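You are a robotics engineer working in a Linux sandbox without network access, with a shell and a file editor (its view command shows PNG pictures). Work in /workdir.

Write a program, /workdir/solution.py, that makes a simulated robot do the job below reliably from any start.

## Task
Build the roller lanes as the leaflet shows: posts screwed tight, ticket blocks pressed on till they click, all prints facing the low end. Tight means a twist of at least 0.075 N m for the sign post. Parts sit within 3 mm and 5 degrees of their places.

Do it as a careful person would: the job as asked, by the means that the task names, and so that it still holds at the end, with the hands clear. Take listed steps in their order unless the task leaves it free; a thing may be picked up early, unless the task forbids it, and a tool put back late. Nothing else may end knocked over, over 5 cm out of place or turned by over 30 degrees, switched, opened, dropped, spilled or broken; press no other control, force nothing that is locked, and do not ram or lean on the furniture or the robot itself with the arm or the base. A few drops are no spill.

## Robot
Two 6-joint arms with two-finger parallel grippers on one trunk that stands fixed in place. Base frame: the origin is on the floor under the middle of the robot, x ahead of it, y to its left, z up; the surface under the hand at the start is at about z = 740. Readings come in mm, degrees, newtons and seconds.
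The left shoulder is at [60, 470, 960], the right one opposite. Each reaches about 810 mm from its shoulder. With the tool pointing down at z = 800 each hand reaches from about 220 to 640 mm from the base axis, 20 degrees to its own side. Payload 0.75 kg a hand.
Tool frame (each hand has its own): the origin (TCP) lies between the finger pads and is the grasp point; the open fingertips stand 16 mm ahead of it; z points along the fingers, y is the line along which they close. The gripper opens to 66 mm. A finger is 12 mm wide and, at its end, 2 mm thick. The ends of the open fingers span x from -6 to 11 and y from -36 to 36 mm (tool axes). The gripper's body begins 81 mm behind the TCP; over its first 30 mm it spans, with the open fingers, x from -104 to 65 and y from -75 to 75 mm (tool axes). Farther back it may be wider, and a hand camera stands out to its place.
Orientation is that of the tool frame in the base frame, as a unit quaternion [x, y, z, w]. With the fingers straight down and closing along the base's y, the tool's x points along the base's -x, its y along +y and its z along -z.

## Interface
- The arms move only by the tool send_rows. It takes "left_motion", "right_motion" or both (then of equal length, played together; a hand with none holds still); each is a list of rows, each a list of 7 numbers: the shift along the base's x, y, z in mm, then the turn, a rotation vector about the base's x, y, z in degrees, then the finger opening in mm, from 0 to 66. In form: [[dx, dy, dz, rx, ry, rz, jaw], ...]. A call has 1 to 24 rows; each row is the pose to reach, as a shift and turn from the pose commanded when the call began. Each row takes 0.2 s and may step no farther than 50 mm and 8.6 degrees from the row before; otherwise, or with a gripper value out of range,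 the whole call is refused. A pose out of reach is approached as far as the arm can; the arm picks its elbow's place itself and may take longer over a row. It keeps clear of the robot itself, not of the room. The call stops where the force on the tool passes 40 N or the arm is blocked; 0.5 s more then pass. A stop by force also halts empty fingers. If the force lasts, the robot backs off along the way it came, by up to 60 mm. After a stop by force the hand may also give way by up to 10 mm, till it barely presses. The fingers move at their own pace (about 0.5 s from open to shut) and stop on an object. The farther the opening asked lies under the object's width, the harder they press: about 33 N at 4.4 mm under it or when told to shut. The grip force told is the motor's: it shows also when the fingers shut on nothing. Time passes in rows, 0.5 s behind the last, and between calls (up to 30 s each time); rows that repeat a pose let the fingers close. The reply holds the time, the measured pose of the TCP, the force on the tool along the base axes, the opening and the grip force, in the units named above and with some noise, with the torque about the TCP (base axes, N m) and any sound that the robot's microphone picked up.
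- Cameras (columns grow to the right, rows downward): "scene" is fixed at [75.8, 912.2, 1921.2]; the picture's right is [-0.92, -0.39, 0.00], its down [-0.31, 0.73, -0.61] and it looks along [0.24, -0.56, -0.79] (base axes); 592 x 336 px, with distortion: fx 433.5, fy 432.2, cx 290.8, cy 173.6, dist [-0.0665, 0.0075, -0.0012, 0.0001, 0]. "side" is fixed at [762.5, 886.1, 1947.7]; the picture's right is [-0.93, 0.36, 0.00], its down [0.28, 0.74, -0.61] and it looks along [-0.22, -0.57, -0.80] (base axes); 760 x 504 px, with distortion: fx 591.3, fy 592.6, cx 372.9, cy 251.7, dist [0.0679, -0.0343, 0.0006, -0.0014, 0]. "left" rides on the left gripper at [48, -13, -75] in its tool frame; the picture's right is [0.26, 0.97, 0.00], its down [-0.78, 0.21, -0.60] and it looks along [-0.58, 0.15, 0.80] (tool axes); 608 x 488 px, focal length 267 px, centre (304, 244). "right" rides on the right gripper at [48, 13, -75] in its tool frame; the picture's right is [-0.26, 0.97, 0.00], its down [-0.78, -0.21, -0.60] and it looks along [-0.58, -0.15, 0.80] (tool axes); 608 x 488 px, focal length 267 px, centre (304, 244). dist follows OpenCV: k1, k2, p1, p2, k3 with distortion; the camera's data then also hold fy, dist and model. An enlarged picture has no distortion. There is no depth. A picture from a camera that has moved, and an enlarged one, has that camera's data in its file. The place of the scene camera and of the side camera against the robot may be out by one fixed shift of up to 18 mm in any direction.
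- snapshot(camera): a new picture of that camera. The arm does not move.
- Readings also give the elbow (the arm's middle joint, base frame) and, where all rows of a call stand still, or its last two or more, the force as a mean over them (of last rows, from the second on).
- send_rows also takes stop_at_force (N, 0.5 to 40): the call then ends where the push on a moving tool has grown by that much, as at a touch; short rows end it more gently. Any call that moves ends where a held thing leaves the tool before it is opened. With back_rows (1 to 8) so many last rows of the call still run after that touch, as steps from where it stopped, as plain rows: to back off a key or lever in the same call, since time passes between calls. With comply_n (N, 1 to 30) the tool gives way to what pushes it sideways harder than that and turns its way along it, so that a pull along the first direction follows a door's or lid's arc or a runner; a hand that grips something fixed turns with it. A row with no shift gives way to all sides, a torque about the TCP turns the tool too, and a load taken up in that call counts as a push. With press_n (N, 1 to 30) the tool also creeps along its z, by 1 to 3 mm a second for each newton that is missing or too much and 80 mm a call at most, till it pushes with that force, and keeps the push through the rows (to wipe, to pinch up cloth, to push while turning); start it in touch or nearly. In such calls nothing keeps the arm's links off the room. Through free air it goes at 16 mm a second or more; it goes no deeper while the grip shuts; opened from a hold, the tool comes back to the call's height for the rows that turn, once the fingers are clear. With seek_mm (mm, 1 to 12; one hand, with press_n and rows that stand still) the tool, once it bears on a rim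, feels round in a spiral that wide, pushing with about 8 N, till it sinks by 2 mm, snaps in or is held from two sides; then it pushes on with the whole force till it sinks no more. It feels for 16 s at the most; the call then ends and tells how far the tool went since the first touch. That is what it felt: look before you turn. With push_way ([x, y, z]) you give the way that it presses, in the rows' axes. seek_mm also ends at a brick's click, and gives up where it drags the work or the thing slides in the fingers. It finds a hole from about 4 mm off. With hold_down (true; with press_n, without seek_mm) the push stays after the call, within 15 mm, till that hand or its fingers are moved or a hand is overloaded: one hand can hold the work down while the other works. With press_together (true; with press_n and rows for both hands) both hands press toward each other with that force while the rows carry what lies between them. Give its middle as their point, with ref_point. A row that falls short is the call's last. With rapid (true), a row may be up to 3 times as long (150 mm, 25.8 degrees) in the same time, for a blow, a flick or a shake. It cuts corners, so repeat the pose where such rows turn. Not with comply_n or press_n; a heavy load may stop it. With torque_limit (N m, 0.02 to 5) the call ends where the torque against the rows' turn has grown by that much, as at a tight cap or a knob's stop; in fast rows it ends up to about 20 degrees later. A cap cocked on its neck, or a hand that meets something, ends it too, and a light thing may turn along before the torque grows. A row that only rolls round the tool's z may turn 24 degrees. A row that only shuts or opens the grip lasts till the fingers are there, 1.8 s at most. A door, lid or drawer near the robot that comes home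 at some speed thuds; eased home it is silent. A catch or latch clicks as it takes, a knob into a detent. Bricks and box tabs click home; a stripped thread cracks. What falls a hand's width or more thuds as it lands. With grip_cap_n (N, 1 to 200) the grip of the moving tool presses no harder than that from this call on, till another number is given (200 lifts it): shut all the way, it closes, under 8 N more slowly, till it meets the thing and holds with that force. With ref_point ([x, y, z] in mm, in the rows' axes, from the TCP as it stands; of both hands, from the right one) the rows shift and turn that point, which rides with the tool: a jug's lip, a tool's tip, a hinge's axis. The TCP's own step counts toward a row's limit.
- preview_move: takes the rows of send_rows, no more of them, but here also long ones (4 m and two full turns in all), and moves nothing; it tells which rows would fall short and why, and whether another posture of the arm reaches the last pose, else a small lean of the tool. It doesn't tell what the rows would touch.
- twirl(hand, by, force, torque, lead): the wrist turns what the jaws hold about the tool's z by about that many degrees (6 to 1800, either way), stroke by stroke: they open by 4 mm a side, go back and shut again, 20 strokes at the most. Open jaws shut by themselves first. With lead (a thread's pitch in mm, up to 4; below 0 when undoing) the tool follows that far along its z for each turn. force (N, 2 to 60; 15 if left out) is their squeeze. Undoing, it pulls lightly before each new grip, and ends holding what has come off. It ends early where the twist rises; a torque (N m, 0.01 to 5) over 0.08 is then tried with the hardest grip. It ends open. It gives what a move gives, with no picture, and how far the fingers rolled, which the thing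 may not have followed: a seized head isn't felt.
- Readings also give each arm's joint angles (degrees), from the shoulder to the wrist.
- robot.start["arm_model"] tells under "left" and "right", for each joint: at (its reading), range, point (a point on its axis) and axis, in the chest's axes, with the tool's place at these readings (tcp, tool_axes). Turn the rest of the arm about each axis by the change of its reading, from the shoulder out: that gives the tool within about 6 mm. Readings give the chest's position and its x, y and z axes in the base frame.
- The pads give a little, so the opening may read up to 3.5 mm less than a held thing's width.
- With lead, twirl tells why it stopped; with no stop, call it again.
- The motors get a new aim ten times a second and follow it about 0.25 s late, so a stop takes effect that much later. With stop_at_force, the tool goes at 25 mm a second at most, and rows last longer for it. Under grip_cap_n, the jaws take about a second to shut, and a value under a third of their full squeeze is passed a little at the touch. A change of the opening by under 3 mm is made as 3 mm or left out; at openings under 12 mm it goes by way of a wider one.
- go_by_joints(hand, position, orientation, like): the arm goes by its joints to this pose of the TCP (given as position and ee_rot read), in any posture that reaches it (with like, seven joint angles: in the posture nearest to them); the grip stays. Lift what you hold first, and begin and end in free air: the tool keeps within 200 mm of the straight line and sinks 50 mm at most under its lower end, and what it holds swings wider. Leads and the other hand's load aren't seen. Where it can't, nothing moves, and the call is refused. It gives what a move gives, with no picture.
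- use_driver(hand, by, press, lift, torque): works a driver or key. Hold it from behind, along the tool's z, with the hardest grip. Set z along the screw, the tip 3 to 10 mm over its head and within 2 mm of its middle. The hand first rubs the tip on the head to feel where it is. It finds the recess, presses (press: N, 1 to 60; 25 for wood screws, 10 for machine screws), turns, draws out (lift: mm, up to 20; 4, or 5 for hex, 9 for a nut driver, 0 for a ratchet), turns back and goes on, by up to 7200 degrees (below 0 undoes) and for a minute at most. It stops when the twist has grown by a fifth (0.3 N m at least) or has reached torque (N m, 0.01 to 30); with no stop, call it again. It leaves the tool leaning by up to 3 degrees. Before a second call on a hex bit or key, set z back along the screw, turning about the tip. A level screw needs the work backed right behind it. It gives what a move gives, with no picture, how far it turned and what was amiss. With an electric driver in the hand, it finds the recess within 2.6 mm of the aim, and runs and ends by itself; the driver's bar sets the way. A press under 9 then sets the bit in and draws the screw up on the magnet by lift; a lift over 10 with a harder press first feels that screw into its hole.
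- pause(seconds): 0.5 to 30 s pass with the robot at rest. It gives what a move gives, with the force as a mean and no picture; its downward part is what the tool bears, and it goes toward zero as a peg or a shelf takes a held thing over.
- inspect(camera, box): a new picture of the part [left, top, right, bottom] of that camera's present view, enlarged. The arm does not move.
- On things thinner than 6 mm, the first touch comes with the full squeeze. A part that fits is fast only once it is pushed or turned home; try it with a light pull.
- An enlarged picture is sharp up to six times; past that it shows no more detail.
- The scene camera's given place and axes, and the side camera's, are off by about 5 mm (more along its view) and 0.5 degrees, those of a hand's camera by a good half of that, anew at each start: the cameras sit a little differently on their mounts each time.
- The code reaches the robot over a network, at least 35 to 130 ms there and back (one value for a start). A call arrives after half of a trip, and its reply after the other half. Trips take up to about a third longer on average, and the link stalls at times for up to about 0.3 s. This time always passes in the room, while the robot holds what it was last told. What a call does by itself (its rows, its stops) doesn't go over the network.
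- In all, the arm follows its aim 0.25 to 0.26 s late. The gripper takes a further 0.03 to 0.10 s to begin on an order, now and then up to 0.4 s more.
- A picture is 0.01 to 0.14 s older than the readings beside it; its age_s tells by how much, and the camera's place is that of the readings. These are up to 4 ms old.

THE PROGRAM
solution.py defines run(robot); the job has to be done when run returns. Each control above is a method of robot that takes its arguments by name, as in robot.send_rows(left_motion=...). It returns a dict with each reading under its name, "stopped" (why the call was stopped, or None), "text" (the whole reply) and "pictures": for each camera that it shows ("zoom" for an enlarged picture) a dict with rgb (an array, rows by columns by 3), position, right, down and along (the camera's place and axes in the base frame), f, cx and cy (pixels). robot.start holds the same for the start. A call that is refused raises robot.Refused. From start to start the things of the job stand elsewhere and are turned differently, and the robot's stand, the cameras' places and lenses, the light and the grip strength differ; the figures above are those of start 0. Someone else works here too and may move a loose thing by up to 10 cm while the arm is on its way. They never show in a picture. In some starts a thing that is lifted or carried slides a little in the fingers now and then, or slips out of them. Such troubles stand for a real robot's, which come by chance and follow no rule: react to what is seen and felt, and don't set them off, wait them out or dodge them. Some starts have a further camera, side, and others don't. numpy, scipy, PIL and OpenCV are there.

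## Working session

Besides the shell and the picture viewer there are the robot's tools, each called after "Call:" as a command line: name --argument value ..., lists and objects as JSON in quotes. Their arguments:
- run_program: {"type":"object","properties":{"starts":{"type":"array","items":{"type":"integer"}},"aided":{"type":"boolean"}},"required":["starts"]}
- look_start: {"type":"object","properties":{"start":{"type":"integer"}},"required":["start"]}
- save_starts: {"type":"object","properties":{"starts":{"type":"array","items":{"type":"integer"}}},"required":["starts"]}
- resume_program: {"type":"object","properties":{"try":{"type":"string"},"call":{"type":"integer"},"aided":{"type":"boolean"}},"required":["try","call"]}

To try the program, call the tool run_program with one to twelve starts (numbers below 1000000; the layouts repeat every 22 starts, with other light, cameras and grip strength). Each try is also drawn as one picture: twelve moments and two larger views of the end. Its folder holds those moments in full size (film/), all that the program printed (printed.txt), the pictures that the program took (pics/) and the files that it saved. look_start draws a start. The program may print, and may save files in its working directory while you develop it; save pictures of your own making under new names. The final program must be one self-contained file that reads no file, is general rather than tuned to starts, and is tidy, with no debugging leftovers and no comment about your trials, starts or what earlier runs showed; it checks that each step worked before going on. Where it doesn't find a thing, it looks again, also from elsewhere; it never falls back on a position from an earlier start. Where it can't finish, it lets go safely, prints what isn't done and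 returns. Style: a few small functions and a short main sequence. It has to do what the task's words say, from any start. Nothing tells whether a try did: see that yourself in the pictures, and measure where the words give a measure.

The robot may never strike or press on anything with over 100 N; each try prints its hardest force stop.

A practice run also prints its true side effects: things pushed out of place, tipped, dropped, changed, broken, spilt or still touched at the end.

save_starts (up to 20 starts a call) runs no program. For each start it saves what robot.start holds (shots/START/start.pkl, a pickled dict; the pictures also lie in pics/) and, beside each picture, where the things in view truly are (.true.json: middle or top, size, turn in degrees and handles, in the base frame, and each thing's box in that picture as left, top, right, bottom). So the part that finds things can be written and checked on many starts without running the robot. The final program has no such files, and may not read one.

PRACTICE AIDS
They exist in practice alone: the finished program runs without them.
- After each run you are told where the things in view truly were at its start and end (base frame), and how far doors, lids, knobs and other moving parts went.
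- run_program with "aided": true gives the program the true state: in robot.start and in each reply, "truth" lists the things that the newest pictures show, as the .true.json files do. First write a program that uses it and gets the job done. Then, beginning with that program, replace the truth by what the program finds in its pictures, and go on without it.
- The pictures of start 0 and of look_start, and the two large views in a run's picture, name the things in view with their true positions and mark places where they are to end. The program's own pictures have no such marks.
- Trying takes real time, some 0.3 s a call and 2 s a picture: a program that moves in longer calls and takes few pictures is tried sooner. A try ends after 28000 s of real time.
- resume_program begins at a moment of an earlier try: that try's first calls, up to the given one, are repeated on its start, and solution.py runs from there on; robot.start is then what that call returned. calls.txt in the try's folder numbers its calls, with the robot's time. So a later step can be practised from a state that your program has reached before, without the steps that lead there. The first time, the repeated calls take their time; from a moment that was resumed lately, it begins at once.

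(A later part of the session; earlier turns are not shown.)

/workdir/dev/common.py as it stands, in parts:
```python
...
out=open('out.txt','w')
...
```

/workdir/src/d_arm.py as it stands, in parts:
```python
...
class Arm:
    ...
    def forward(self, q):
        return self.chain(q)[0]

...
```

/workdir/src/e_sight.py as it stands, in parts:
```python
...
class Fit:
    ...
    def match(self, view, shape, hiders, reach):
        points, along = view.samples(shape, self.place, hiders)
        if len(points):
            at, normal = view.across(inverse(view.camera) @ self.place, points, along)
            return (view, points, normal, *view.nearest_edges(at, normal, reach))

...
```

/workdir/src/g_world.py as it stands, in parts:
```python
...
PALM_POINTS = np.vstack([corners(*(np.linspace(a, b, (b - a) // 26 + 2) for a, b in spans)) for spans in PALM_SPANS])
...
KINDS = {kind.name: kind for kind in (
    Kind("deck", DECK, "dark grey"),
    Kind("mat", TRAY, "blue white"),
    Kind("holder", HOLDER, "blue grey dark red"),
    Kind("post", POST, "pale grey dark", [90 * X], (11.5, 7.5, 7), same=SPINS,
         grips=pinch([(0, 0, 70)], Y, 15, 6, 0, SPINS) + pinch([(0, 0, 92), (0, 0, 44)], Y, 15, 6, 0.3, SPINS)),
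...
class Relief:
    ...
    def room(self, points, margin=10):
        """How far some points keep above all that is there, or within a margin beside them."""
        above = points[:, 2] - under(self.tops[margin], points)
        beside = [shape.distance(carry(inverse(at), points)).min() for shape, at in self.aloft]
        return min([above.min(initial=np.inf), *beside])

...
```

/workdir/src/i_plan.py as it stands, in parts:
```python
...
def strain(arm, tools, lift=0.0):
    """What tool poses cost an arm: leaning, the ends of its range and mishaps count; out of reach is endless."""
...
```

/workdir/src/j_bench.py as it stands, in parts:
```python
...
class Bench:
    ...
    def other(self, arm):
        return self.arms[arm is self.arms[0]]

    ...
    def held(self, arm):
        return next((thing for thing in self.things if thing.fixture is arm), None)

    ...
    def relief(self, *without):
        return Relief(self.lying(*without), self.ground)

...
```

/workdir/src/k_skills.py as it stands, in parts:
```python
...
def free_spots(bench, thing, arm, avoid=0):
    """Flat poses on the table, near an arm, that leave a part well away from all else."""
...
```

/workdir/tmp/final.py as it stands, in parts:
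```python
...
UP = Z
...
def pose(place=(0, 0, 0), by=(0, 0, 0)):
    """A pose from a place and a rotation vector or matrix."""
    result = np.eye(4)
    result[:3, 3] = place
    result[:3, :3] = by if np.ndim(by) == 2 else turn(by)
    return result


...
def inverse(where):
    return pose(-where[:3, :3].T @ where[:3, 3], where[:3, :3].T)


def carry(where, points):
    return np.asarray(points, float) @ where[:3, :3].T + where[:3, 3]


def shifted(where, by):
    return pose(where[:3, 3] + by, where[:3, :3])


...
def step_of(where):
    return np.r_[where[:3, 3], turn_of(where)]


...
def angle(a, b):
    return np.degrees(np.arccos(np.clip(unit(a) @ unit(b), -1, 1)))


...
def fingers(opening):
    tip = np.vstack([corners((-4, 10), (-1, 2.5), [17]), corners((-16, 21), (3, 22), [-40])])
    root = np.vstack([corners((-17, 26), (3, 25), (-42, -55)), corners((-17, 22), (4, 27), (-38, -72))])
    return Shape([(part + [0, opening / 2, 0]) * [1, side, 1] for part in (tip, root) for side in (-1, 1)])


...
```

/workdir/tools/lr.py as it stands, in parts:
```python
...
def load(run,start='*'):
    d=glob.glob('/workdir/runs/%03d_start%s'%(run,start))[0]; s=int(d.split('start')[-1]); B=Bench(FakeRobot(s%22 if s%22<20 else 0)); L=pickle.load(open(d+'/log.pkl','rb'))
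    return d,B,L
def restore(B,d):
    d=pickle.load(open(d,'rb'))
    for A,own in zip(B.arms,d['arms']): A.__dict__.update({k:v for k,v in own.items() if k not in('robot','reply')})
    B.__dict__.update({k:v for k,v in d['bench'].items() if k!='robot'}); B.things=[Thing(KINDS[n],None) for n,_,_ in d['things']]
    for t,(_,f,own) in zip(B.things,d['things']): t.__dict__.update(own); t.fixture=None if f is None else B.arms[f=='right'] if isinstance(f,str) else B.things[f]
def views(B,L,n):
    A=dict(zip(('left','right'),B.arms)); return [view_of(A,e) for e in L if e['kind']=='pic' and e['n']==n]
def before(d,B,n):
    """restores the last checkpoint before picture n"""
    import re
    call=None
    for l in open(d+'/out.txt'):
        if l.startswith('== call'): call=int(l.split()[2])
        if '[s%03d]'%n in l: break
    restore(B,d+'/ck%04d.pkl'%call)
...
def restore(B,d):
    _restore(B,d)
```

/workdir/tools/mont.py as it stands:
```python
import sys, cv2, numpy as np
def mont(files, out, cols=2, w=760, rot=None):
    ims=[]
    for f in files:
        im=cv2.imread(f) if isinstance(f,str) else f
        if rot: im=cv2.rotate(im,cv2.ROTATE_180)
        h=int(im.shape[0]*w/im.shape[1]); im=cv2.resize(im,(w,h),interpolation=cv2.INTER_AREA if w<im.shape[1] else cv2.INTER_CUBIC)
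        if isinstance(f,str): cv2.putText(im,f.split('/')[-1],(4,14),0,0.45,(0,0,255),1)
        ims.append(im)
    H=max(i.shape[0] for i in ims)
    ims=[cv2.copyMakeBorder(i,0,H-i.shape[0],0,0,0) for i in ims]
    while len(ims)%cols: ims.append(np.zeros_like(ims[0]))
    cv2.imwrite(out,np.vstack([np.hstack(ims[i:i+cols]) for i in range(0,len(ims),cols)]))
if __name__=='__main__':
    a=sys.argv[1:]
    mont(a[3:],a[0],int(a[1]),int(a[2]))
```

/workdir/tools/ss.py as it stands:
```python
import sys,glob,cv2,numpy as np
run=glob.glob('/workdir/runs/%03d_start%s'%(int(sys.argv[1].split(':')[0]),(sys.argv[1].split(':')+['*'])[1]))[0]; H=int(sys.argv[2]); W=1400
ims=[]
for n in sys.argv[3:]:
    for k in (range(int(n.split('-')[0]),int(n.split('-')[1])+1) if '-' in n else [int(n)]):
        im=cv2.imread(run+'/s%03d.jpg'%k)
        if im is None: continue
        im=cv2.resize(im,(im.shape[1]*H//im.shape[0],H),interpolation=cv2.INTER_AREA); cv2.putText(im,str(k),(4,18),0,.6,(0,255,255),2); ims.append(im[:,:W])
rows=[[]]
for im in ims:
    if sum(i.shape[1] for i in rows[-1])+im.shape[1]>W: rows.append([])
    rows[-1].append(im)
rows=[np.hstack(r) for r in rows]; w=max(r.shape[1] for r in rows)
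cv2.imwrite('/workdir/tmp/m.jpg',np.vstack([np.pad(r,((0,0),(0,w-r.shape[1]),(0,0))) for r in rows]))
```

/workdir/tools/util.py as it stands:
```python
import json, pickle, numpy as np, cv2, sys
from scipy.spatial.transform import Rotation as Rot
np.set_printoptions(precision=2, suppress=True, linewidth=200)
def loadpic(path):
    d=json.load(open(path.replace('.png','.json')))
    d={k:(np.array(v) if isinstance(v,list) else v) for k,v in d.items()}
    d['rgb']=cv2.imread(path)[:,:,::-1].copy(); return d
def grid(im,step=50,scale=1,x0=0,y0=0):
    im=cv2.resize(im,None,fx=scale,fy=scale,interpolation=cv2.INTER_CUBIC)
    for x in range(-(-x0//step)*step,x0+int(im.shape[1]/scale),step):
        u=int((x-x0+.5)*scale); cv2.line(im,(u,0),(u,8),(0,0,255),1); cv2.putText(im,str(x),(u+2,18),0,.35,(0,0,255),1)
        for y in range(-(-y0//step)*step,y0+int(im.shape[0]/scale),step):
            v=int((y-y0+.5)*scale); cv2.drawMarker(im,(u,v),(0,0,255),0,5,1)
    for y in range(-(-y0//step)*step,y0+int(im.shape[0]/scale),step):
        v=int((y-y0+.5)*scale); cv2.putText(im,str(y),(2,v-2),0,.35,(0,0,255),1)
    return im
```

```bash
cd /workdir; ls runs/040_start72/*.pkl runs/040_start74/tr*.pkl; cat tools/lr.py; grep -n "TROUBLE" runs/040_start72/out.txt runs/040_start74/out.txt runs/040_start93/out.txt | cut -c1-330; cat src/g_world.py
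```

```text
runs/040_start72/ck0074.pkl
runs/040_start72/ck0112.pkl
runs/040_start72/ck0152.pkl
runs/040_start72/ck0260.pkl
runs/040_start72/ck0262.pkl
runs/040_start72/ck0438.pkl
runs/040_start72/ck0488.pkl
runs/040_start72/log.pkl
runs/040_start72/tr0226.pkl
runs/040_start72/tr0456.pkl
runs/040_start72/tr0497.pkl
runs/040_start72/tr0503.pkl
runs/040_start72/tr0509.pkl
runs/040_start74/tr1034.pkl
runs/040_start74/tr1043.pkl
runs/040_start74/tr1051.pkl
runs/040_start74/tr1059.pkl
from off import *
import off
def load(run,start='*'):
    d=glob.glob('/workdir/runs/%03d_start%s'%(run,start))[0]; s=int(d.split('start')[-1]); B=Bench(FakeRobot(s%22 if s%22<20 else 0)); L=pickle.load(open(d+'/log.pkl','rb'))
    return d,B,L
def restore(B,d):
    d=pickle.load(open(d,'rb'))
    for A,own in zip(B.arms,d['arms']): A.__dict__.update({k:v for k,v in own.items() if k not in('robot','reply')})
    B.__dict__.update({k:v for k,v in d['bench'].items() if k!='robot'}); B.things=[Thing(KINDS[n],None) for n,_,_ in d['things']]
    for t,(_,f,own) in zip(B.things,d['things']): t.__dict__.update(own); t.fixture=None if f is None else B.arms[f=='right'] if isinstance(f,str) else B.things[f]
def views(B,L,n):
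    A=dict(zip(('left','right'),B.arms)); return [view_of(A,e) for e in L if e['kind']=='pic' and e['n']==n]
def before(d,B,n):
    """restores the last checkpoint before picture n"""
    import re
    call=None
    for l in open(d+'/out.txt'):
        if l.startswith('== call'): call=int(l.split()[2])
        if '[s%03d]'%n in l: break
    restore(B,d+'/ck%04d.pkl'%call)
_restore=restore
def restore(B,d):
    _restore(B,d)
runs/040_start72/out.txt:75:TROUBLE the fingers are not true on the post [('build', 2152), ('screw', 1946)]
runs/040_start72/out.txt:154:TROUBLE the right arm was stopped: stopped in row 4 (right hand): the force on the tool passed its limit at 40 N (the readings are from after the stop); the commanded pose is now the measured one [('build', 2154), ('install', 1868), ('insert', 1699), ('sight_fixture', 1500), ('wider_view', 1490), ('g
runs/040_start72/out.txt:194:TROUBLE no room to lay the post down [('build', 2154), ('install', 1868), ('ready', 1840), ('get_rid_of', 1762)]
runs/040_start72/out.txt:201:TROUBLE no room to lay the post down [('look_over', 2125), ('stand_back', 2117), ('get_rid_of', 1762)]
runs/040_start72/out.txt:208:TROUBLE no room to lay the post down [('look_over', 2125), ('stand_back', 2117), ('get_rid_of', 1762)]
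runs/040_start74/out.txt:658:TROUBLE the right arm was stopped: stopped in row 2 (left hand): the held thing left the tool; the commanded pose is now the measured one [('build', 2154), ('install', 1868), ('ready', 1838), ('hand_over', 1657), ('close_on', 1617), ('grip', 440), ('send', 361), ('heed', 356)]
runs/040_start74/out.txt:662:TROUBLE no room to lay the header down [('look_over', 2125), ('stand_back', 2117), ('get_rid_of', 1762)]
runs/040_start74/out.txt:666:TROUBLE no room to lay the header down [('look_over', 2125), ('stand_back', 2117), ('get_rid_of', 1762)]
runs/040_start74/out.txt:670:TROUBLE no room to lay the header down [('look_over', 2125), ('stand_back', 2117), ('get_rid_of', 1762)]
runs/040_start93/out.txt:544:TROUBLE the yellow block isn't fast [('build', 2156)]
runs/040_start93/out.txt:617:TROUBLE the yellow block isn't fast [('build', 2156)]
runs/040_start93/out.txt:685:TROUBLE the yellow block isn't fast [('build', 2156)]
runs/040_start93/out.txt:746:TROUBLE something is in the way to the header [('build', 2147), ('make_room', 2079), ('move_aside', 1806), ('pick', 1638), ('close_on', 1613)]


# ---------------------------------------------------------------- the things on the table

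PALM_SPANS = [((-30, 30), (-75, 75), (-111, -78)), ((-28, 28), (-58, 58), (-78, -62)),
              ((-104, -30), (-25, 25), (-135, -81)), ((30, 66), (-32, 32), (-100, -64)),
              ((-42, 42), (-42, 42), (-235, -111))]
PALM = Shape([corners(*spans) for spans in PALM_SPANS])
PALM_POINTS = np.vstack([corners(*(np.linspace(a, b, (b - a) // 26 + 2) for a, b in spans)) for spans in PALM_SPANS])


@lru_cache(maxsize=32)
def hand(opening):
    return fingers(opening) + PALM


def apart(one, here, other, there):
    """About how far two shapes are from each other."""
    into = inverse(here) @ there
    return min(one.distance(carry(into, other.cloud)).min(), other.distance(carry(inverse(into), one.cloud)).min())


def spins(axis, step):
    return np.array([pose(by=axis * degrees) for degrees in range(0, 360, step)])


def pinch(points, axis, width, depth, cost=0.0, rolls=(np.eye(4),), step=10):
    """Grips that close along an axis, from all sides: the tool's pose, the point held, the width and a cost."""
    first = np.cross(axis, Z if axis[2] == 0 else X)
    frame = pose(by=np.column_stack([first, axis, np.cross(first, axis)]))
    flips = spins(Z, 180) if len(rolls) == 1 else [np.eye(4)]
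    return [(roll @ pose(point) @ frame @ flip @ tilt @ pose((-2.5, 0, -depth)), point, width, cost)
            for point in points for roll in rolls for flip in flips for tilt in spins(Y, step)]


class Kind:
    """A sort of thing: its shape, its colours, how it can lie, its way into its seat, its grips and symmetries.

    The way is the height at which it enters, the height under which it is home, and the push that it may need.
    A mark is a patch on a face (its middle and two half sides) that bears a print or a hole (1) or is plain (-1).
    """

    def __init__(self, name, shape, colours, rests=(0 * X,), way=(0, 0, 0), grips=(), same=(np.eye(4),), marks=()):
        self.name, self.shape, self.colours, (self.entry, self.home, self.push) = name, shape, colours.split(), way
        self.same, self.marks, self.unusual = np.array(same), marks, 0.25 * (name == "header")
        self.painted = Shape(shape.solids[1:]) if name == "stop" else shape
        self.middle, self.pivot = ((cloud.min(0) + cloud.max(0)) / 2 for cloud in (shape.cloud, self.painted.cloud))
        self.rests = [pose(by=by) @ pose(-self.pivot) for by in rests]
        self.rests = [shifted(rest, -carry(rest, shape.cloud)[:, 2].min() * UP) for rest in self.rests]
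        self.grips, self.points, self.widths, self.costs = (np.array([grip[k] for grip in grips]) for k in range(4))

    @cached_property
    def likeness(self):
        """For each grip a number that it shares with those that the part's symmetry makes the same."""
        alike = (self.same[:, None] @ self.grips).reshape(len(self.same), -1, 16)
        return (alike @ np.sqrt(np.arange(2, 18))).min(0).round(3)

    def sits(self, place, seat):
        """Whether a part in this pose is true in a seat, if not yet quite down."""
        points = carry(inverse(seat) @ place, self.shape.cloud)
        rise = np.clip((points - self.shape.cloud)[:, 2].mean(), 0, self.home)
        return self.shape.distance(points - rise * Z).max() < 4

    def opening(self, k, play=12):
        return min(self.widths[k] + play, 66)

    @lru_cache(maxsize=None)
    def fits(self, k):
        """Whether the open hand in this grip stays clear of the part itself."""
        return apart(hand(self.opening(k)), self.grips[k], self.shape, np.eye(4)) > 1.5


ROLLS, SPINS = spins(X, 15), spins(Z, 15)
BLOCK_GRIPS = (pinch([(0, 0, 21)], Y, 18, 6) + pinch([(x, 0, 24) for x in (-18, -9, 0, 9, 18)], Y, 18, 8, 0.4)
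               + pinch([(x, 0, 28) for x in (-12, 0, 12)], Y, 18, 10, 1, step=5)
               + pinch([(x, 0, 16) for x in (-18, 0, 18)], Z, 32, 11, 0.2)
               + pinch([(x, y, 16) for x in (-18, 0, 18) for y in (-4, 4)], Z, 32, 11, 0.7)
               + pinch([(x, y, 16) for x in (-24, 24) for y in (-3, 3)], Z, 32, 11, 1.2)
               + pinch([(0, y, 16) for y in (-3, 3)], X, 60, 11, 2))
BLOCK_RESTS = [0 * X, 90 * X, 90 * Y, 180 * X, -90 * X, -90 * Y]
BLOCK_MARKS = [((0, -9, 16), 24 * X, 12 * Z, 1), ((0, 9, 16), 12 * Z, 24 * X, -1),
               ((0, 0, 0), 5 * Y, 9 * X, 1), ((0, 0, 32), 9 * X, 5 * Y, -1)]
KINDS = {kind.name: kind for kind in (
    Kind("deck", DECK, "dark grey"),
    Kind("mat", TRAY, "blue white"),
    Kind("holder", HOLDER, "blue grey dark red"),
    Kind("post", POST, "pale grey dark", [90 * X], (11.5, 7.5, 7), same=SPINS,
         grips=pinch([(0, 0, 70)], Y, 15, 6, 0, SPINS) + pinch([(0, 0, 92), (0, 0, 44)], Y, 15, 6, 0.3, SPINS)),
    Kind("rail", RAIL, "pale grey dark", [90 * Y, -90 * Y], (11, 2.5, 8),
         grips=pinch([(0, 12, 27), (0, -36, 22)], X, 16, 5) + pinch([(0, 60, 32), (0, -78, 42)], X, 16, 5, 0.8)
         + pinch([(0, 12, 20)], Z, 40, 10, 1)),
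    Kind("roller", ROLLER, "white", way=(24.5, 9, 0), same=np.concatenate([ROLLS, ROLLS @ flat(0, 0, 0, 180)]),
         grips=pinch([(0, 0, 0)], Y, 22, 9.5, 0, ROLLS) + pinch([(0, 0, 0)], Y, 22, 13, 0.5, ROLLS)
         + pinch([(-22, 0, 0), (22, 0, 0)], Y, 22, 13, 0.8, ROLLS)),
    Kind("stop", STOP, "red", [90 * X], (50.5, 9, 0), same=spins(Z, 180),
         grips=pinch([(0, 0, 42)], Y, 9, 7) + pinch([(-24, 0, 42), (24, 0, 42)], Y, 9, 7, 0.8)
         + pinch([(-30, 0, 30), (0, 0, 30), (30, 0, 30)], Z, 60, 14, 1)),
    Kind("yellow block", BLOCK, "yellow", BLOCK_RESTS, (12, 5, 6), BLOCK_GRIPS, marks=BLOCK_MARKS),
    Kind("orange block", BLOCK, "orange", BLOCK_RESTS, (12, 5, 6), BLOCK_GRIPS, marks=BLOCK_MARKS),
    Kind("header", HEADER, "navy", [0 * X, 90 * X, -122 * X], (19, 8, 0),
         marks=[((0, -14, 25), 75 * X, 12 * Z, 1), ((0, -10, 28), 9 * Z, 75 * X, -1)],
         grips=pinch([(0, -12, 34)], Y, 4, 4) + pinch([(-35, -12, 34), (35, -12, 34)], Y, 4, 4, 0.5)
         + pinch([(-70, -12, 34), (70, -12, 34)], Y, 4, 4, 1.2)
         + pinch([(x, -11, 25) for x in (-40, 0, 40)], Z, 50, 5, 1)
         + pinch([(x, -8, 25) for x in (-40, 0, 40)], Z, 50, 10, 2.5)
         + pinch([(x, -12, 43) for x in (-50, 0, 50)], Y, 4, 6, 1.5)))}


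class Thing:
    """A part or a fixture; one that sits in a fixture or a hand has its pose given in that one's frame."""

    def __init__(self, kind, local, fixture=None, stray=False):
        self.kind, self.shape, self.local, self.fixture = kind, kind.shape, local, fixture
        self.examined, self.stray, self.fast, self.grip = not kind.marks, stray, False, None

    @property
    def place(self):
        return self.fixture.place @ self.local if self.fixture else self.local

    @property
    def middle(self):
        return carry(self.place, self.kind.middle)


CORNER, CELL, SIZE = np.array([100.0, -850.0]), 2.0, np.array([425, 850])
GRID = np.dstack([*np.meshgrid(*(CORNER[k] + CELL * np.arange(SIZE[k]) for k in (0, 1))), np.zeros(SIZE[::-1])])


def cells(points):
    return np.rint((points[..., :2] - CORNER) / CELL).clip(0, SIZE - 1).astype(np.int32)


def under(image, points):
    return image[tuple(cells(points).T[::-1])].T


def grown(image, by):
    return cv2.dilate(image, cv2.getStructuringElement(cv2.MORPH_ELLIPSE, (2 * round(by / CELL) + 1,) * 2))


def heights(things, ground=TABLE):
    result = np.full(SIZE[::-1], ground, np.float32)
    solids = [carry(thing.place, solid) for thing in things for solid in thing.shape.solids]
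    for solid in sorted(solids, key=lambda s: s[:, 2].max()):
        cv2.fillConvexPoly(result, cv2.convexHull(cells(solid)), solid[:, 2].max())
    return result


class Relief:
    """The heights of things over the table and the shapes in the air, for a quick test of where a hand may be."""

    def __init__(self, things, ground, aloft=()):
        tops = heights(things, ground)
        self.tops, self.aloft = {margin: grown(tops, margin) for margin in (0, 2, 4, 10)}, aloft

    def room(self, points, margin=10):
        """How far some points keep above all that is there, or within a margin beside them."""
        above = points[:, 2] - under(self.tops[margin], points)
        beside = [shape.distance(carry(inverse(at), points)).min() for shape, at in self.aloft]
        return min([above.min(initial=np.inf), *beside])

    def admits(self, tool, opening, least=0.5, margin=2):
        return (self.room(carry(tool, fingers(opening).cloud), margin) > least
                and self.room(carry(tool, PALM_POINTS), 10 if margin else 4) > 5)
```

```bash
cd /workdir; sed -n 150,196p runs/040_start72/out.txt | cut -c1-220; sed -n 640,662p runs/040_start74/out.txt | cut -c1-220; cat tools/off.py | head -30
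cat > tools/t93.py <<'E'
from lr import *
import sys
for run,start,name in ((40,72,'tr0497.pkl'),(40,74,'tr1043.pkl')):
    d,B,L=load(run,start); restore(B,d+'/'+name)
    for arm in B.arms:
        t=B.held(arm)
        if not t: continue
        print(start,arm.side,t.kind.name,'local',step_of(t.local),'inv',step_of(inverse(t.local)),'grip',step_of(t.grip),'w',arm.width,'mishaps',len(arm.mishaps))
        sp=free_spots(B,t,arm); print(' spots',sp[::8,:2,3].tolist())
        ways=(np.array(t.kind.rests)[:,None]@t.kind.same).reshape(-1,1,4,4); places=(sp@ways).reshape(-1,4,4)
        tools=places@inverse(t.local); c=strain(arm,tools,t.kind.entry+15); print(' finite',np.isfinite(c).sum(),c.min(),'lean min',angle(tools[:,:3,2],-UP).min())
        R=B.relief(); o=np.argsort(c)[:2000]; o=o[np.isfinite(c[o])]
        r=np.array([(R.room(carry(tools[n],fingers(round(arm.width)+6).cloud),0),R.room(carry(tools[n],PALM_POINTS),4)) for n in o])
        if len(r): print(' rooms',r.max(0), r[np.argmax(r.min(1))])
E
cd tools; python3 t93.py
```

```text
insert right 2.5
  held post 0.92 189 [-0.81 -0.12  1.32 -0.16  1.05  0.12]
    [s017]
    <453> stops so far: 1, the hardest at 40 N | stopped in row 4 (right hand): the force on the tool passed its limit at 40 N (the readings are from after the stop); the commanded pose is now the measured one
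TROUBLE the right arm was stopped: stopped in row 4 (right hand): the force on the tool passed its limit at 40 N (the readings are from after the stop); the commanded pose is now the measured one [('build', 2154), ('inst
    [s018]
    [s019]
  CENSUS 16 []
    <457> stops so far: 1, the hardest at 40 N
    <458> stops so far: 1, the hardest at 40 N
    <459> stops so far: 1, the hardest at 40 N
    <460> stops so far: 1, the hardest at 40 N
    <461> stops so far: 1, the hardest at 40 N
    <462> stops so far: 1, the hardest at 40 N
    <464> stops so far: 1, the hardest at 40 N
    <466> stops so far: 1, the hardest at 40 N
    <468> stops so far: 1, the hardest at 40 N
    <470> stops so far: 1, the hardest at 40 N
    <472> stops so far: 1, the hardest at 40 N
    <474> stops so far: 1, the hardest at 40 N
    <475> stops so far: 1, the hardest at 40 N
    <477> stops so far: 1, the hardest at 40 N
    <479> stops so far: 1, the hardest at 40 N
    <481> stops so far: 1, the hardest at 40 N
    <483> stops so far: 1, the hardest at 40 N
    <485> stops so far: 1, the hardest at 40 N
  locate deck [1.09]
  locate mat [1.16]
  locate holder [1.05]
  locate yellow block [1.03]
  locate orange block [1.15]
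  locate header [1.13]
  locate roller [1.06 1.09 1.01 1.02 1.   1.08 1.02 1.02]
  CENSUS 16 []
== call 488 clock 906.0 real 849 stock
insert right 4.7
    <489> stops so far: 1, the hardest at 40 N
  challenged 0.94
  held post 0.94 203 [-0.86  0.01 -5.01 -0.08 -7.46  0.04]
    [s020]
    <492> stops so far: 1, the hardest at 40 N
    <494> stops so far: 1, the hardest at 40 N
  fixture deck 2 0.94 230 [ 0.77  0.32  0.2  -0.38  0.03  0.11]
    [s021]
TROUBLE no room to lay the post down [('build', 2154), ('install', 1868), ('ready', 1840), ('get_rid_of', 1762)]
    [s022]
    [s023]
  shut F [-8.7 -4.7  2.7] M [0.0, -0.29, 0.11] w 3.1 33.0  
  lifted F [13.1  7.2 -7.5] M [0.1, -0.12, 0.19] w 3.1 33.3  
hand over inf 4.453881277349507 [330.   -15.   985.   -93.53 -54.    -0.  ] [-1.59 -5.64 25.   89.75 -7.85 -7.85]
  held header 0.98 126 [ 4.96 -0.31 -5.68 -0.04 -0.72  0.26]
    [s136]
  part header 0.69 117 [-1.14  8.85  9.05  2.92 -0.92 -0.17]
    [s137]
  at grip [-0.64 -0.62 -0.13]
  shut F [-1.1 -0.8  2.9] M [0.15, 0.05, 0.02] w 49.5 33.2  
  has it F [-1.1 -0.8  2.9] M [0.15, 0.05, 0.02] w 49.5 33.2  
hand over inf 1.9102011763103959 [330.    15.   985.    96.06 -80.6   11.33] [  39.17  -12.     36.21   -0.   -150.     -0.  ]
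  challenged 0.91
  held header 0.91 195 [16.34 -0.07  4.26  5.5  -0.06 -0.76]
    [s138]
  part header 0.59 113 [12.03 -0.8  -3.93 -0.48  0.63  0.22]
    [s139]
  at grip [ 0.33 -0.7  -0.99]
    <1031> stopped in row 2 (left hand): the held thing left the tool; the commanded pose is now the measured one
TROUBLE the right arm was stopped: stopped in row 2 (left hand): the held thing left the tool; the commanded pose is now the measured one [('build', 2154), ('install', 1868), ('ready', 1838), ('hand_over', 1657), ('close
    [s140]
    [s141]
  CENSUS 16 ['header sign 314,7,987 (deck -73,-102,226) yaw -46 tilt 52 off 24']
TROUBLE no room to lay the header down [('look_over', 2125), ('stand_back', 2117), ('get_rid_of', 1762)]
"""offline helpers: load src, fake arms"""
import sys,pickle,glob,json,time
sys.path.insert(0,'/workdir/tools')
for f in sorted(glob.glob('/workdir/src/*.py')): exec(compile(open(f).read(),f,'exec'),globals())
from util import loadpic, grid
from mont import mont
say=show=state=checkpoint=peek=lambda *a:None
np.set_printoptions(precision=2, suppress=True, linewidth=200)
class FakeRobot:
    def __init__(s,start): s.start=pickle.load(open(f'/workdir/shots/{start}/start.pkl','rb'))
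def arms_for(start):
    r=FakeRobot(start); return {s:Arm(r,s) for s in ('left','right')}
def view_of(A,e):
    if e['pic']['rgb'].ndim<3: e['pic']['rgb']=cv2.imdecode(e['pic']['rgb'],1)
    a=A[e['side']]; a.read=e['read']; a.width=e['width']; return View(a,e['pic'])
def draw(view,things,scale=2,im=None,col=(0,0,255),hiders=(),gamma=1.0):
    if im is None: im=cv2.resize((255*(view.rgb[:,:,::-1]/255.)**gamma).astype(np.uint8),None,fx=scale,fy=scale,interpolation=cv2.INTER_CUBIC)
    for shape,where in things:
        P,D=view.samples(shape,where,hiders,4/scale*1.5)
        for u in view.pixels(carry(inverse(view.camera)@where,P)): cv2.circle(im,(int((u[0]+.5)*scale*16-8),int((u[1]+.5)*scale*16-8)),10,col,-1,cv2.LINE_AA,4)
    return im
def ray(view,uv):
    c=view.camera; return c[:3,3],unit(c[:3,:3]@np.r_[(np.array(uv,float)-view.centre)/view.focal,1])
def meet(rays):
    M=[np.eye(3)-np.outer(d,d) for o,d in rays]; p=np.linalg.solve(sum(M),sum(m@o for m,(o,d) in zip(M,rays)))
    return p,[round(float(length(m@(p-o))),2) for m,(o,d) in zip(M,rays)]
def on_plane(r,where,axis,value):
    i=inverse(where); o=carry(i,r[0]); d=i[:3,:3]@r[1]; return o+d*(value-o[axis])/d[axis]
def load_run(run):
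    run=glob.glob(f'/workdir/runs/{run:03d}_*')[0] if isinstance(run,int) else run
72 right post local [ 38.83   0.13  60.03 166.7  -21.93 -50.54] inv [   1.02   -0.26   71.49 -166.7    21.93   50.54] grip [   1.88   -0.5    76.2  -163.09   21.47   59.36] w 13.8 mishaps 2
 spots [[440.0, -590.0], [440.0, -570.0], [420.0, -610.0], [420.0, -590.0], [400.0, -610.0], [400.0, -590.0], [380.0, -610.0], [380.0, -590.0], [360.0, -610.0], [360.0, -590.0], [360.0, -570.0], [340.0, -610.0]]
 finite 567 2.1616443916540806 lean min 56.256566240557724
 rooms [ -4.22 -32.94] [ -4.22 -32.94]
74 left header local [ 15.72 -24.25  -5.41 -84.22   7.75   7.3 ] inv [-16.33  -0.32  24.45  84.22  -7.75  -7.3 ] grip [-1.59 -5.64 25.   89.75 -7.85 -7.85] w 13.3 mishaps 1
 spots [[460.0, 530.0], [460.0, 550.0], [440.0, 530.0], [440.0, 550.0], [440.0, 570.0], [460.0, 570.0], [480.0, 530.0], [420.0, 530.0], [480.0, 550.0], [420.0, 550.0], [420.0, 570.0], [480.0, 570.0]]
 finite 96 0.23612978520946729 lean min 11.184540905661583
 rooms [-5.84 62.27] [-5.84 62.27]
```

```bash
cd /workdir; cat src/e_sight.py; cat > tools/t94.py <<'E'
import glob,re,numpy as np
np.set_printoptions(precision=1,suppress=True,linewidth=200)
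rows=[]
for f in sorted(glob.glob('/workdir/runs/0[34]*_start*/out.txt')):
    if int(f.split('/')[-2][:3])<33: continue
    L=[l for l in open(f) if not l.strip().startswith(('<','challenged'))]
    for i,l in enumerate(L):
        if l.startswith('hand over'):
            for j in range(i+1,min(i+14,len(L))):
                if L[j].startswith('  part'):
                    m=re.match(r'  part (.*) ([\d.]+) (\d+) \[(.*)\]',L[j]); v=np.array(m[4].split(),float)
                    rows.append((f.split('/')[-2],m[1],float(m[2]),int(m[3]),v,L[j+1].strip())); break
print(len(rows))
d=np.array([np.linalg.norm(r[4][:3]) for r in rows]); print(np.percentile(d,[10,50,75,90,95,99]))
for r in rows:
    if np.linalg.norm(r[4][:3])>4 or r[2]<0.7: print(*r)
E
python3 tools/t94.py
```

```text
# ---------------------------------------------------------------- pictures

class View:
    """A picture from a hand camera, with the place that the arm's calibration gives it."""

    def __init__(self, arm, picture):
        self.arm, self.read, self.width, self.rgb = arm, arm.read, arm.width, picture["rgb"]
        self.focal, self.centre = picture["f"], np.array([picture["cx"], picture["cy"]]) - 0.5
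        self.size = np.array(self.rgb.shape[1::-1])
        axes = Rotation.from_matrix(np.column_stack([picture[k] for k in ("right", "down", "along")]))
        arm.mounts.append(step_of(inverse(arm.forward(arm.read)) @ pose(picture["position"], axes.as_matrix())))
        self.blind = fingers(self.width)
        self.smooth = cv2.GaussianBlur(self.rgb.astype(np.float32), (0, 0), 0.8)

    @property
    def tool(self):
        return self.arm.forward(self.read + self.arm.offsets)

    @property
    def camera(self):
        return self.tool @ self.arm.lens

    def pixels(self, points):
        """Where points given in the camera's frame show."""
        return points[..., :2] / np.maximum(points[..., 2:], 1.0) * self.focal + self.centre

    def cover(self, shape, where):
        """The pixels that a shape covers, from its pose in the camera's frame."""
        mask = np.zeros(self.size[::-1], np.uint8)
        for solid in shape.solids:
            cv2.fillConvexPoly(mask, cv2.convexHull(self.pixels(carry(where, solid)).astype(np.int32)), 1)
        return mask

    @cached_property
    def clear(self):
        """The pixels that the fingers, and what they hold, leave free."""
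        mask = self.cover(self.blind, inverse(self.arm.lens))
        mask[[0, -1]] = mask[:, [0, -1]] = 1
        return cv2.dilate(mask, np.ones((7, 7), np.uint8)) == 0

    def behind(self, load):
        """The same view, blind where a held part shows."""
        view = copy(self)
        if load:
            view.blind += load.shape.at(load.local)
            vars(view).pop("clear", None)
        return view

    def pick(self, image, pixels):
        column, row = np.moveaxis(np.clip(np.rint(pixels), 0, self.size - 1).astype(int), -1, 0)
        return image[row, column]

    def shows(self, points):
        return (points[..., 2] > 15) & self.pick(self.clear, self.pixels(points))

    def samples(self, shape, where, hiders=(), step=5.0):
        """Points on a shape's edges that should show here, and the edges' directions."""
        local = inverse(self.camera) @ where
        eye = inverse(local)[:3, 3]
        a, b, one, other = shape.edges.transpose(1, 0, 2)
        live = ((a - eye) * one).sum(1) * ((a - eye) * other).sum(1) <= 0
        a, b = a[live], b[live]
        near, far = carry(local, a), carry(local, b)
        spans = length(np.cross(near, far)) / np.maximum(length(near + far) / 2, 60) ** 2 * self.focal
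        ends = np.cumsum(spans)
        marks = np.arange(step / 2, ends[-1], step)
        edge = np.searchsorted(ends, marks)
        points = b[edge] + ((ends[edge] - marks) / spans[edge])[:, None] * (a - b)[edge]
        keep = self.shows(carry(local, points))
        for other_shape, other_place in [(shape, where), *hiders]:
            into = inverse(other_place) @ where
            keep[keep] = ~other_shape.hides(carry(into, eye), carry(into, points[keep]))
        return points[keep], unit(b - a)[edge][keep]

    def across(self, local, points, along):
        """The pixels of edge points and the edges' normals in the picture."""
        at = self.pixels(carry(local, points))
        way = unit(self.pixels(carry(local, points + along)) - at)
        return at, way[:, ::-1] * [-1, 1]

    def nearest_edges(self, at, normal, reach):
        """For each pixel the best edge along its normal, and how plain that edge is."""
        steps = np.arange(-reach - 1.5, reach + 1.6, 0.5)
        spots = at[:, None] + steps[:, None] * normal[:, None]
        sideways = normal[:, None, ::-1] * [1.5, -1.5]
        colours = np.mean([cv2.remap(self.smooth, (spots + k * sideways).astype(np.float32), None, cv2.INTER_LINEAR,
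                                     borderMode=cv2.BORDER_REPLICATE) for k in (-1, 0, 1)], axis=0)
        change = length(colours[:, 2:] - colours[:, :-2])
        before, middle, after = change[:, :-2], change[:, 1:-1], change[:, 2:]
        contrast = middle / (colours[:, 2:-2].mean(2) + 25)
        worth = ((middle >= before) & (middle > after) & (contrast > 0.035)) * np.sqrt(contrast.clip(0, 0.4))
        best = np.arange(len(at)), (worth * np.exp(-(steps[2:-2] / reach) ** 2)).argmax(1)
        bend = np.minimum(before[best] - 2 * middle[best] + after[best], -1e-6)
        shift = steps[2:-2][best[1]] + (0.25 * (before[best] - after[best]) / bend).clip(-0.5, 0.5)
        return at + shift[:, None] * normal, (worth[best] > 0) * np.minimum(contrast[best] / 0.12, 1)

    @cached_property
    def tints(self):
        """Red and blue against green, and the green itself, as logarithms."""
        return np.log(self.smooth + 4) @ np.float32([[1, 0, 0], [-1, -1, 1], [0, 1, 0]])

    @cached_property
    def colours(self):
        """Masks of the colours of the job, with the table's wood for a white balance."""
        wooden = (abs(self.tints - self.arm.wood) < (0.12, 0.15, 0.7)).all(2)
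        wood = np.median(self.tints[wooden], 0) if wooden.mean() > 0.08 else self.arm.wood
        red, blue, light = np.moveaxis(self.tints - wood + (0.2, -0.32, 0), 2, 0)
        plain = (abs(red + 0.02) < 0.12) & (abs(blue) < 0.13) | (self.smooth.min(2) > 240)
        warm = red + 0.1 * (self.smooth[..., 0] > 245)
        masks = dict(wood=(abs(red - 0.2) < 0.12) & (abs(blue + 0.34) < 0.17), white=plain & (light > 0.1),
                     grey=plain & (abs(light + 0.25) < 0.5), dark=plain & (light < -0.5), blue=abs(blue - 0.4) < 0.2,
                     navy=blue > 0.62, yellow=(blue < -0.3) & (blue + 3 * red < -0.22),
                     orange=(blue < -0.33) & (warm > 0.36) & (warm - blue / 2 > 0.6),
                     red=(blue > -0.2) & (red > 0.3), pale=plain & (light > -0.5))
        for printed in ("navy", "yellow", "orange"):
            masks[printed] = cv2.morphologyEx(np.uint8(masks[printed]), cv2.MORPH_CLOSE, np.ones((21, 21))) > 0
        return masks

    @cached_property
    def slopes(self):
        """The strongest colour change at each pixel, as a vector of length up to 1."""
        change = np.stack([cv2.Sobel(self.smooth, -1, 1 - k, k) / 8 for k in (0, 1)], -1)
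        change = np.take_along_axis(change, length(change).argmax(2)[..., None, None], 2)[:, :, 0]
        contrast = length(change) / (self.smooth.mean(2) + 25)
        return unit(change) * ((contrast - 0.01) / 0.05).clip(0, 1)[..., None]


def balance(arm, views):
    """Takes the warmest of the large areas on the table to be wood, for the white balance of an arm's camera."""
    spots = corners(range(300, 800, 8), range(-700, 700, 8), [TABLE])
    seen = [(view, carry(inverse(view.camera), spots)) for view in views if view.arm is arm]
    tints = np.vstack([view.pick(view.tints, view.pixels(points[view.shows(points)])) for view, points in seen])
    tenths = np.array_split(tints[np.argsort(tints[:, 0] - tints[:, 1])], 10)
    arm.wood = np.median(tenths[7], 0)


class Fit:
    """The pose near a guess at which a shape's edges lie best on the edges in some views.

    spread says how far off the guess may be, in mm and degrees along the shape's own axes.
    """

    def __init__(self, views, shape, guess, spread, reaches=(6, 4, 3, 2), hiders=()):
        self.place, self.share, self.count = guess, 0.0, 0
        self.knowledge = prior = np.diag(1 / np.square(spread, dtype=float))
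        for reach in reaches:
            self.pairs = [p for p in (self.match(view, shape, hiders, reach) for view in views) if p]
            if not self.pairs:
                return
            for _ in range(4):
                miss, slope, plain = (np.concatenate(x) for x in zip(*(self.misses(*p) for p in self.pairs)))
                weight = plain / (1 + (miss / (0.3 * reach)) ** 2) ** 2
                self.knowledge = slope.T * weight @ slope + prior
                pull = slope.T * weight @ miss - prior @ step_of(inverse(guess) @ self.place)
                self.place = stepped(self.place, np.linalg.solve(self.knowledge, pull))
            self.weight, self.count = weight, int(np.sum((plain > 0) & (abs(miss) < 1)))
            self.share = self.count / len(miss)

    def match(self, view, shape, hiders, reach):
        points, along = view.samples(shape, self.place, hiders)
        if len(points):
            at, normal = view.across(inverse(view.camera) @ self.place, points, along)
            return (view, points, normal, *view.nearest_edges(at, normal, reach))

    def misses(self, view, points, normal, found, plain):
        local = inverse(view.camera) @ self.place
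        seen = carry(local, points)
        slope = np.c_[normal, -(normal * seen[:, :2]).sum(1) / seen[:, 2]] * view.focal / seen[:, 2:] @ local[:3, :3]
        return ((found - view.pixels(seen)) * normal).sum(1), np.c_[slope, np.radians(np.cross(points, slope))], plain


def scan(view, shape, guess, steps, hiders=(), best=2):
    """Those steps from a guess that put the shape's edges best on the picture's."""
    points, along = view.samples(shape, guess, hiders)
    if len(points) < 8:
        return []
    points, along = (x[::len(points) // 150 + 1] for x in (points, along))
    local = inverse(view.camera) @ guess
    turns = local[:3, :3] @ turn(steps[:, 3:])
    seen = points @ turns.transpose(0, 2, 1) + carry(local, steps[:, :3])[:, None]
    at = view.pixels(seen)
    way = unit(view.pixels(seen + along @ turns.transpose(0, 2, 1)) - at)
    slope = view.pick(view.slopes, at)
    agree = abs(way[..., 0] * slope[..., 1] - way[..., 1] * slope[..., 0]) - abs((way * slope).sum(2))
    score, found = (agree * view.pick(view.clear, at)).mean(1), []
    for _ in range(best):
        k = score.argmax()
        found.append(stepped(guess, steps[k]))
        score[length(at - at[k]).mean(1) < 3] = -1
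    return found


def lattice(spread, counts):
    return np.array(list(itertools.product(*(np.linspace(-s, s, n) if n > 1 else [0] for s, n in zip(spread, counts)))))


def flat_lattice(shift, shifts, yaw, yaws):
    return lattice((shift, shift, 0, 0, 0, yaw), (shifts, shifts, 1, 1, 1, yaws))Traceback (most recent call last):
  File "/workdir/tools/t94.py", line 11, in <module>
    m=re.match(r'  part (.*) ([\d.]+) (\d+) \[(.*)\]',L[j]); v=np.array(m[4].split(),float)
                                                               ~~~~~~~~^^^^^^^^^^^^^^^^^^^^
ValueError: could not convert string to float: '0.02]'
```

```bash
cd /workdir; sed -i 's/\\\[(\.\*)\\\]/\\[([^\\]]*)\\]/' tools/t94.py; python3 tools/t94.py; sed -n 1,45p src/h_find.py
```

```text
138
[ 1.2  2.2  3.1  4.   6.6 12.5]
033_start36 rail 0.46 141 [ 5.6 -4.8 -0.4 -1.5  0.   8.4] [s042]
036_start44 post 0.6 51 [-2.  -1.6  1.6 -1.   1.  -0.3] [s017]
036_start44 header 0.67 94 [-2.   1.3  4.4  1.3  0.4 -0.6] [s130]
036_start45 orange block 0.9 83 [ 0.6 -4.5  0.9  1.8 -0.7 -0.6] [s093]
036_start46 orange block 0.79 105 [-4.   5.1 -4.5 -0.7  0.2 -1.6] [s113]
036_start54 yellow block 0.92 59 [-1.9  2.7 -3.8 -0.3  0.6 -1.1] [s093]
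036_start56 yellow block 0.79 85 [-4.6  0.5  1.7 -0.8  0.6  1.3] [s110]
037_start60 stop 0.63 78 [-10.   -4.8  -4.2   0.6   1.    6.9] [s169]
037_start60 stop 0.22 28 [  5.2 -10.9  -0.2  -0.1  -0.8   9. ] [s175]
037_start60 stop 0.68 82 [-1.1  1.8 -2.3  0.9 -0.8 -0.7] [s179]
039_start115 orange block 0.91 92 [-3.8  6.2 -2.8  2.9 -1.3  6.9] [s099]
039_start73 yellow block 0.83 58 [-0.6  5.  -4.1 -0.8  0.6  0.3] [s086]
040_start71 orange block 0.99 121 [ 0.9 -2.1  4.1  1.8  0.2  0.3] [s119]
040_start73 yellow block 0.64 57 [-2.1 -0.7  1.9  0.8  0.6  1.5] [s113]
040_start74 header 0.69 117 [-1.1  8.8  9.1  2.9 -0.9 -0.2] [s137]
040_start74 header 0.59 113 [12.  -0.8 -3.9 -0.5  0.6  0.2] [s139]


# ---------------------------------------------------------------- finding things

SURE, LIKELY, DOUBTFUL = 0.9, 0.66, 0.6
CHANCE = np.random.default_rng(0)


def mosaic(views, colours, z):
    """How much of some colours the views show over each cell of the table, at a height."""
    total, weight, grid = 0.0, 1e-16, np.float32(GRID + z * UP)
    for view in views:
        into = np.float32(inverse(view.camera))
        seen = cv2.transform(grid, into[:3])
        at = np.float32(view.pixels(seen))
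        masks = np.uint8(np.dstack([view.clear, np.any([view.colours[colour] for colour in colours], 0)]))
        clear, coloured = cv2.split(cv2.remap(masks, at, None, cv2.INTER_NEAREST))
        trust = clear * (seen[..., 2] > 15) / np.einsum("ijk,ijk->ij", seen, seen) ** 2
        total, weight = total + trust * coloured, weight + trust
    return np.float32(total / weight)


def patches(mask, least, area):
    """The parts of a mask that are at least so wide and so large."""
    wide = grown(1 - grown(1 - np.uint8(mask), least / 2), least / 2)
    _, labels, stats, _ = cv2.connectedComponentsWithStats(wide)
    return wide * (stats[labels, cv2.CC_STAT_AREA] * CELL ** 2 > area)


def filled(points, size=SIZE):
    return cv2.fillConvexPoly(np.zeros(size[::-1], np.float32), cv2.convexHull(np.int32(points)), 1)


def best_cover(mask, points):
    """The flat pose at which the outline of some points covers a mask best, with least of the mask around it."""
    half, best = int(length(points[:, :2]).max() / CELL) + 8, (-np.inf, None)
    for yaw in np.arange(0, 180, 6):
        inside = filled(np.rint(carry(flat(0, 0, 0, yaw), points)[:, :2] / CELL + half), (2 * half + 1,) * 2)
        around = grown(inside, 14) - grown(inside, 4)
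        score = cv2.filter2D(mask, -1, inside / inside.sum() - 0.8 * around / around.sum(), borderType=0)
        at = np.unravel_index(score.argmax(), score.shape)
        if score[at] > best[0]:
            best = score[at], flat(*GRID[at], yaw)
    return best
```

```bash
cd /workdir; sed -n 45,110p src/h_find.py; cd tools; python3 ss.py 40:74 400 136-139
```

```text
def facing(camera, place, mark):
    """How squarely a camera looks at a mark."""
    middle, across, up, _ = mark
    return unit(carry(inverse(place), camera[:3, 3]) - middle) @ unit(np.cross(across, up))


def marks_agree(view, kind, place):
    """From 1 down to -1 for each mark in view: whether prints and holes show where they should, and only there."""
    total, grid = 0.0, lattice((1, 1), (15, 15))
    for mark in kind.marks:
        middle, across, up, sign = mark
        seen = carry(inverse(view.camera) @ place, middle + grid @ [across, up])
        shown = view.shows(seen)
        if facing(view.camera, place, mark) > 0.3 and shown.mean() > 0.75:
            light = view.pick(view.smooth, view.pixels(seen[shown]))[:, :2].sum(1)
            ramp = np.c_[grid[shown], np.ones(len(light))]
            share, faint = (50, 0.38) if kind.name == "header" else (12, 0.11)
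            dim, bright = np.percentile(light / (ramp @ np.linalg.lstsq(ramp, light, rcond=None)[0]), [share, 85])
            total += sign * np.clip(1.8 * ((1 - dim / bright) / faint - 1), -1, 1)
    return total


def best_fit(views, shape, guess, lattices, spread, hiders=(), reaches=(10, 6, 4, 3, 2, 2)):
    """The best fit from a guess and from scans round it, which grow wider while no fit is good."""
    fits = [Fit(views, shape, guess, spread, reaches, hiders)]
    for steps in lattices:
        starts = scan(views[0], shape, guess, steps, hiders)
        fits += [Fit(views, shape, start, spread, reaches, hiders) for start in starts]
        best = max(fits, key=lambda fit: fit.count * fit.share)
        if best.share > 0.68:
            break
    return best


def challenge(views, shape, fit, steps, spread, hiders=()):
    """A fit, or a clearly better one that lies some steps off or is slid along the shape's length."""
    ways = unit(shape.edges[:, 1] - shape.edges[:, 0])
    along = ways[abs(ways @ np.linalg.eigh(np.cov(shape.cloud.T))[1][:, 2]).argmax()]
    for moves, tries in ((steps, 12), (np.outer(np.arange(-45, 45, 0.5), np.r_[along, 0, 0, 0]), 3)):
        starts = scan(views[-1], shape, fit.place, moves, hiders, tries) if fit.share < 0.86 else []
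        rivals = [Fit(views, shape, start, spread, (8, 5, 3, 2, 2), hiders) for start in starts]
        better = [rival for rival in rivals if rival.share > max(fit.share + 0.08, 0.6) and rival.count > fit.count]
        fit = max(better, key=lambda rival: rival.count * rival.share, default=fit)
        if better: say("  challenged %.2f" % fit.share)
    return fit


def consensus(views, kind, shape, base, rest, hiders):
    """How well the nearest views show a thing that rests near a base, and the pose that they give it."""
    def worth(view):
        seen = carry(inverse(view.camera) @ base @ rest, shape.cloud)
        return view.shows(seen).mean() ** 2 / length(seen).mean()

    views, steps = sorted(views, key=worth)[-3:], flat_lattice(10, 9, 4, 3)
    fits = [best_fit([view], shape.at(rest), base, [steps], (4, 4, 3, 1, 2, 3), hiders, (5, 3, 2)) for view in views]
    weights = np.array([fit.count * fit.share for fit in fits]) + 1e-6
    shares = [fit.share + 0.1 * marks_agree(view, kind, fit.place @ rest) for view, fit in zip(views, fits)]
    step = np.average([step_of(inverse(base) @ fit.place) for fit in fits], 0, weights)
    return np.average(shares, weights=weights), stepped(base, step) @ rest


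def locate(views, kind, shape, count, free, ground, hiders):
    """Scores and places for so many things of a kind on the free cells of the table, or for as many as show."""
    outlines, places = [carry(rest, kind.painted.cloud) for rest in kind.rests[:3]], []
```

View /workdir/tmp/m.jpg

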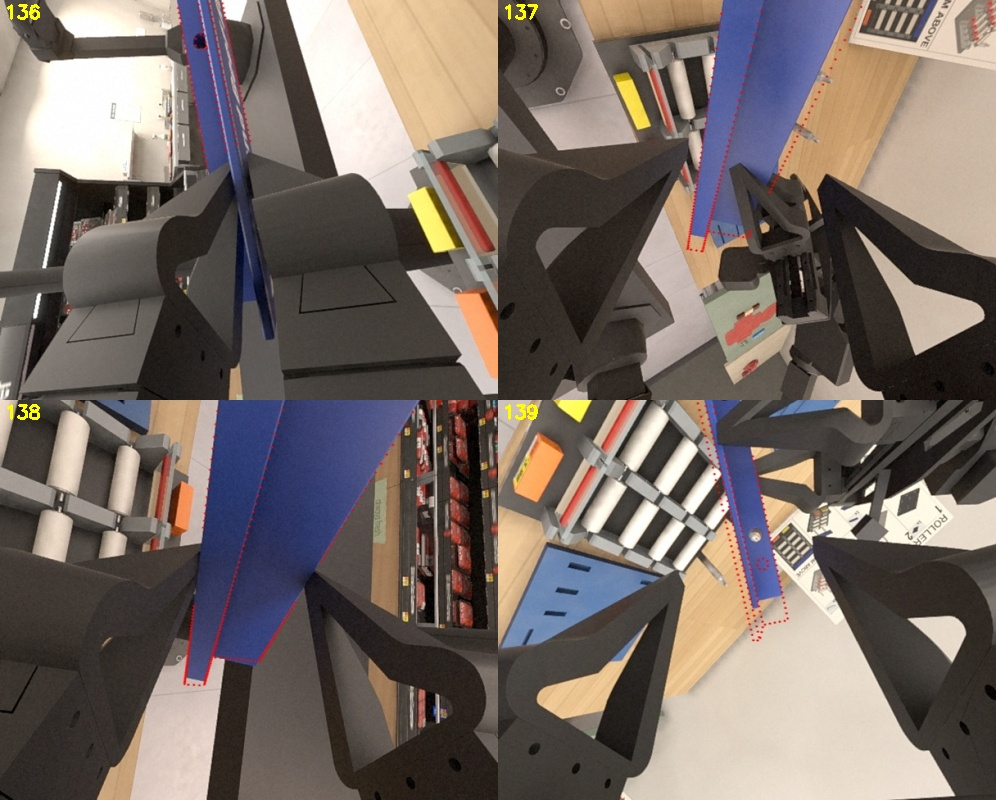

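```bash
cd /workdir/tools; cat > t95.py <<'E'
"""collects hand-over cases"""
from lr import *
import re
cases=[]
for f in sorted(glob.glob('/workdir/runs/0[34]*_start*/out.txt')):
    name=f.split('/')[-2]; run=int(name[:3]); start=name.split('start')[1]
    if run<36: continue
    T=[l for l in open(f) if not l.strip().startswith(('<','challenged'))]
    if not any(l.startswith('hand over') for l in T): continue
    d,B,L=load(run,start)
    for i,l in enumerate(T):
        if not l.startswith('hand over'): continue
        g=np.array(re.findall(r'\[([^\]]*)\]',l)[1].split(),float); grip=pose(g[:3],g[3:])
        for j in range(i+1,min(i+14,len(T))):
            if T[j].startswith('  part'):
                m=re.match(r'  part (.*) ([\d.]+) (\d+) \[([^\]]*)\]',T[j]); v=np.array(m[4].split(),float); n=int(T[j+1].strip()[2:5])
                if not any(x.startswith('  shut') for x in T[j+2:j+5]): break
                before(d,B,n); view=views(B,L,n)[-1]; taker=view.arm; giver=B.other(taker)
                at=[k for k,e in enumerate(L) if e['kind']=='show' and e['n']==n][0]; fp=L[at]['places'][0]
                eg=[e for e in L[:at] if e['kind']=='take' and e['side']==giver.side][-1]
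                et=next(e for e in L[at:] if e['kind']=='take' and e['side']==taker.side and e['r'][taker.side+'_grasp_force']>15)
                place=taker.forward(et['read']+taker.offsets)@inverse(grip)
                guess=fp@inverse(pose(v[:3],v[3:])); prior=guess@inverse(fp)@place; kind=KINDS[m[1]]
                prior=shifted(prior,guess[:3,3]-carry(prior,kind.middle))
                pic=[e for e in L[:at] if e['kind']=='pic'][-1]
                cases.append(dict(name=name,n=n,kind=m[1],share=float(m[2]),count=int(m[3]),prior=prior,old=fp@inverse(guess)@prior,pic=pic,gtool=giver.forward(eg['read']+giver.offsets),gw=eg['r'][giver.side+'_width'],
                   arm={k:getattr(taker,k) for k in('offsets','mount_error','mounts','wood')}))
                break
    print(name,len(cases),flush=True)
pickle.dump(cases,open('/workdir/tmp/handovers.pkl','wb'))
E
time python3 t95.py | tail -1
```

```text
040_start93 124
real	0m4.009s
user	0m2.685s
sys	0m1.059s
```

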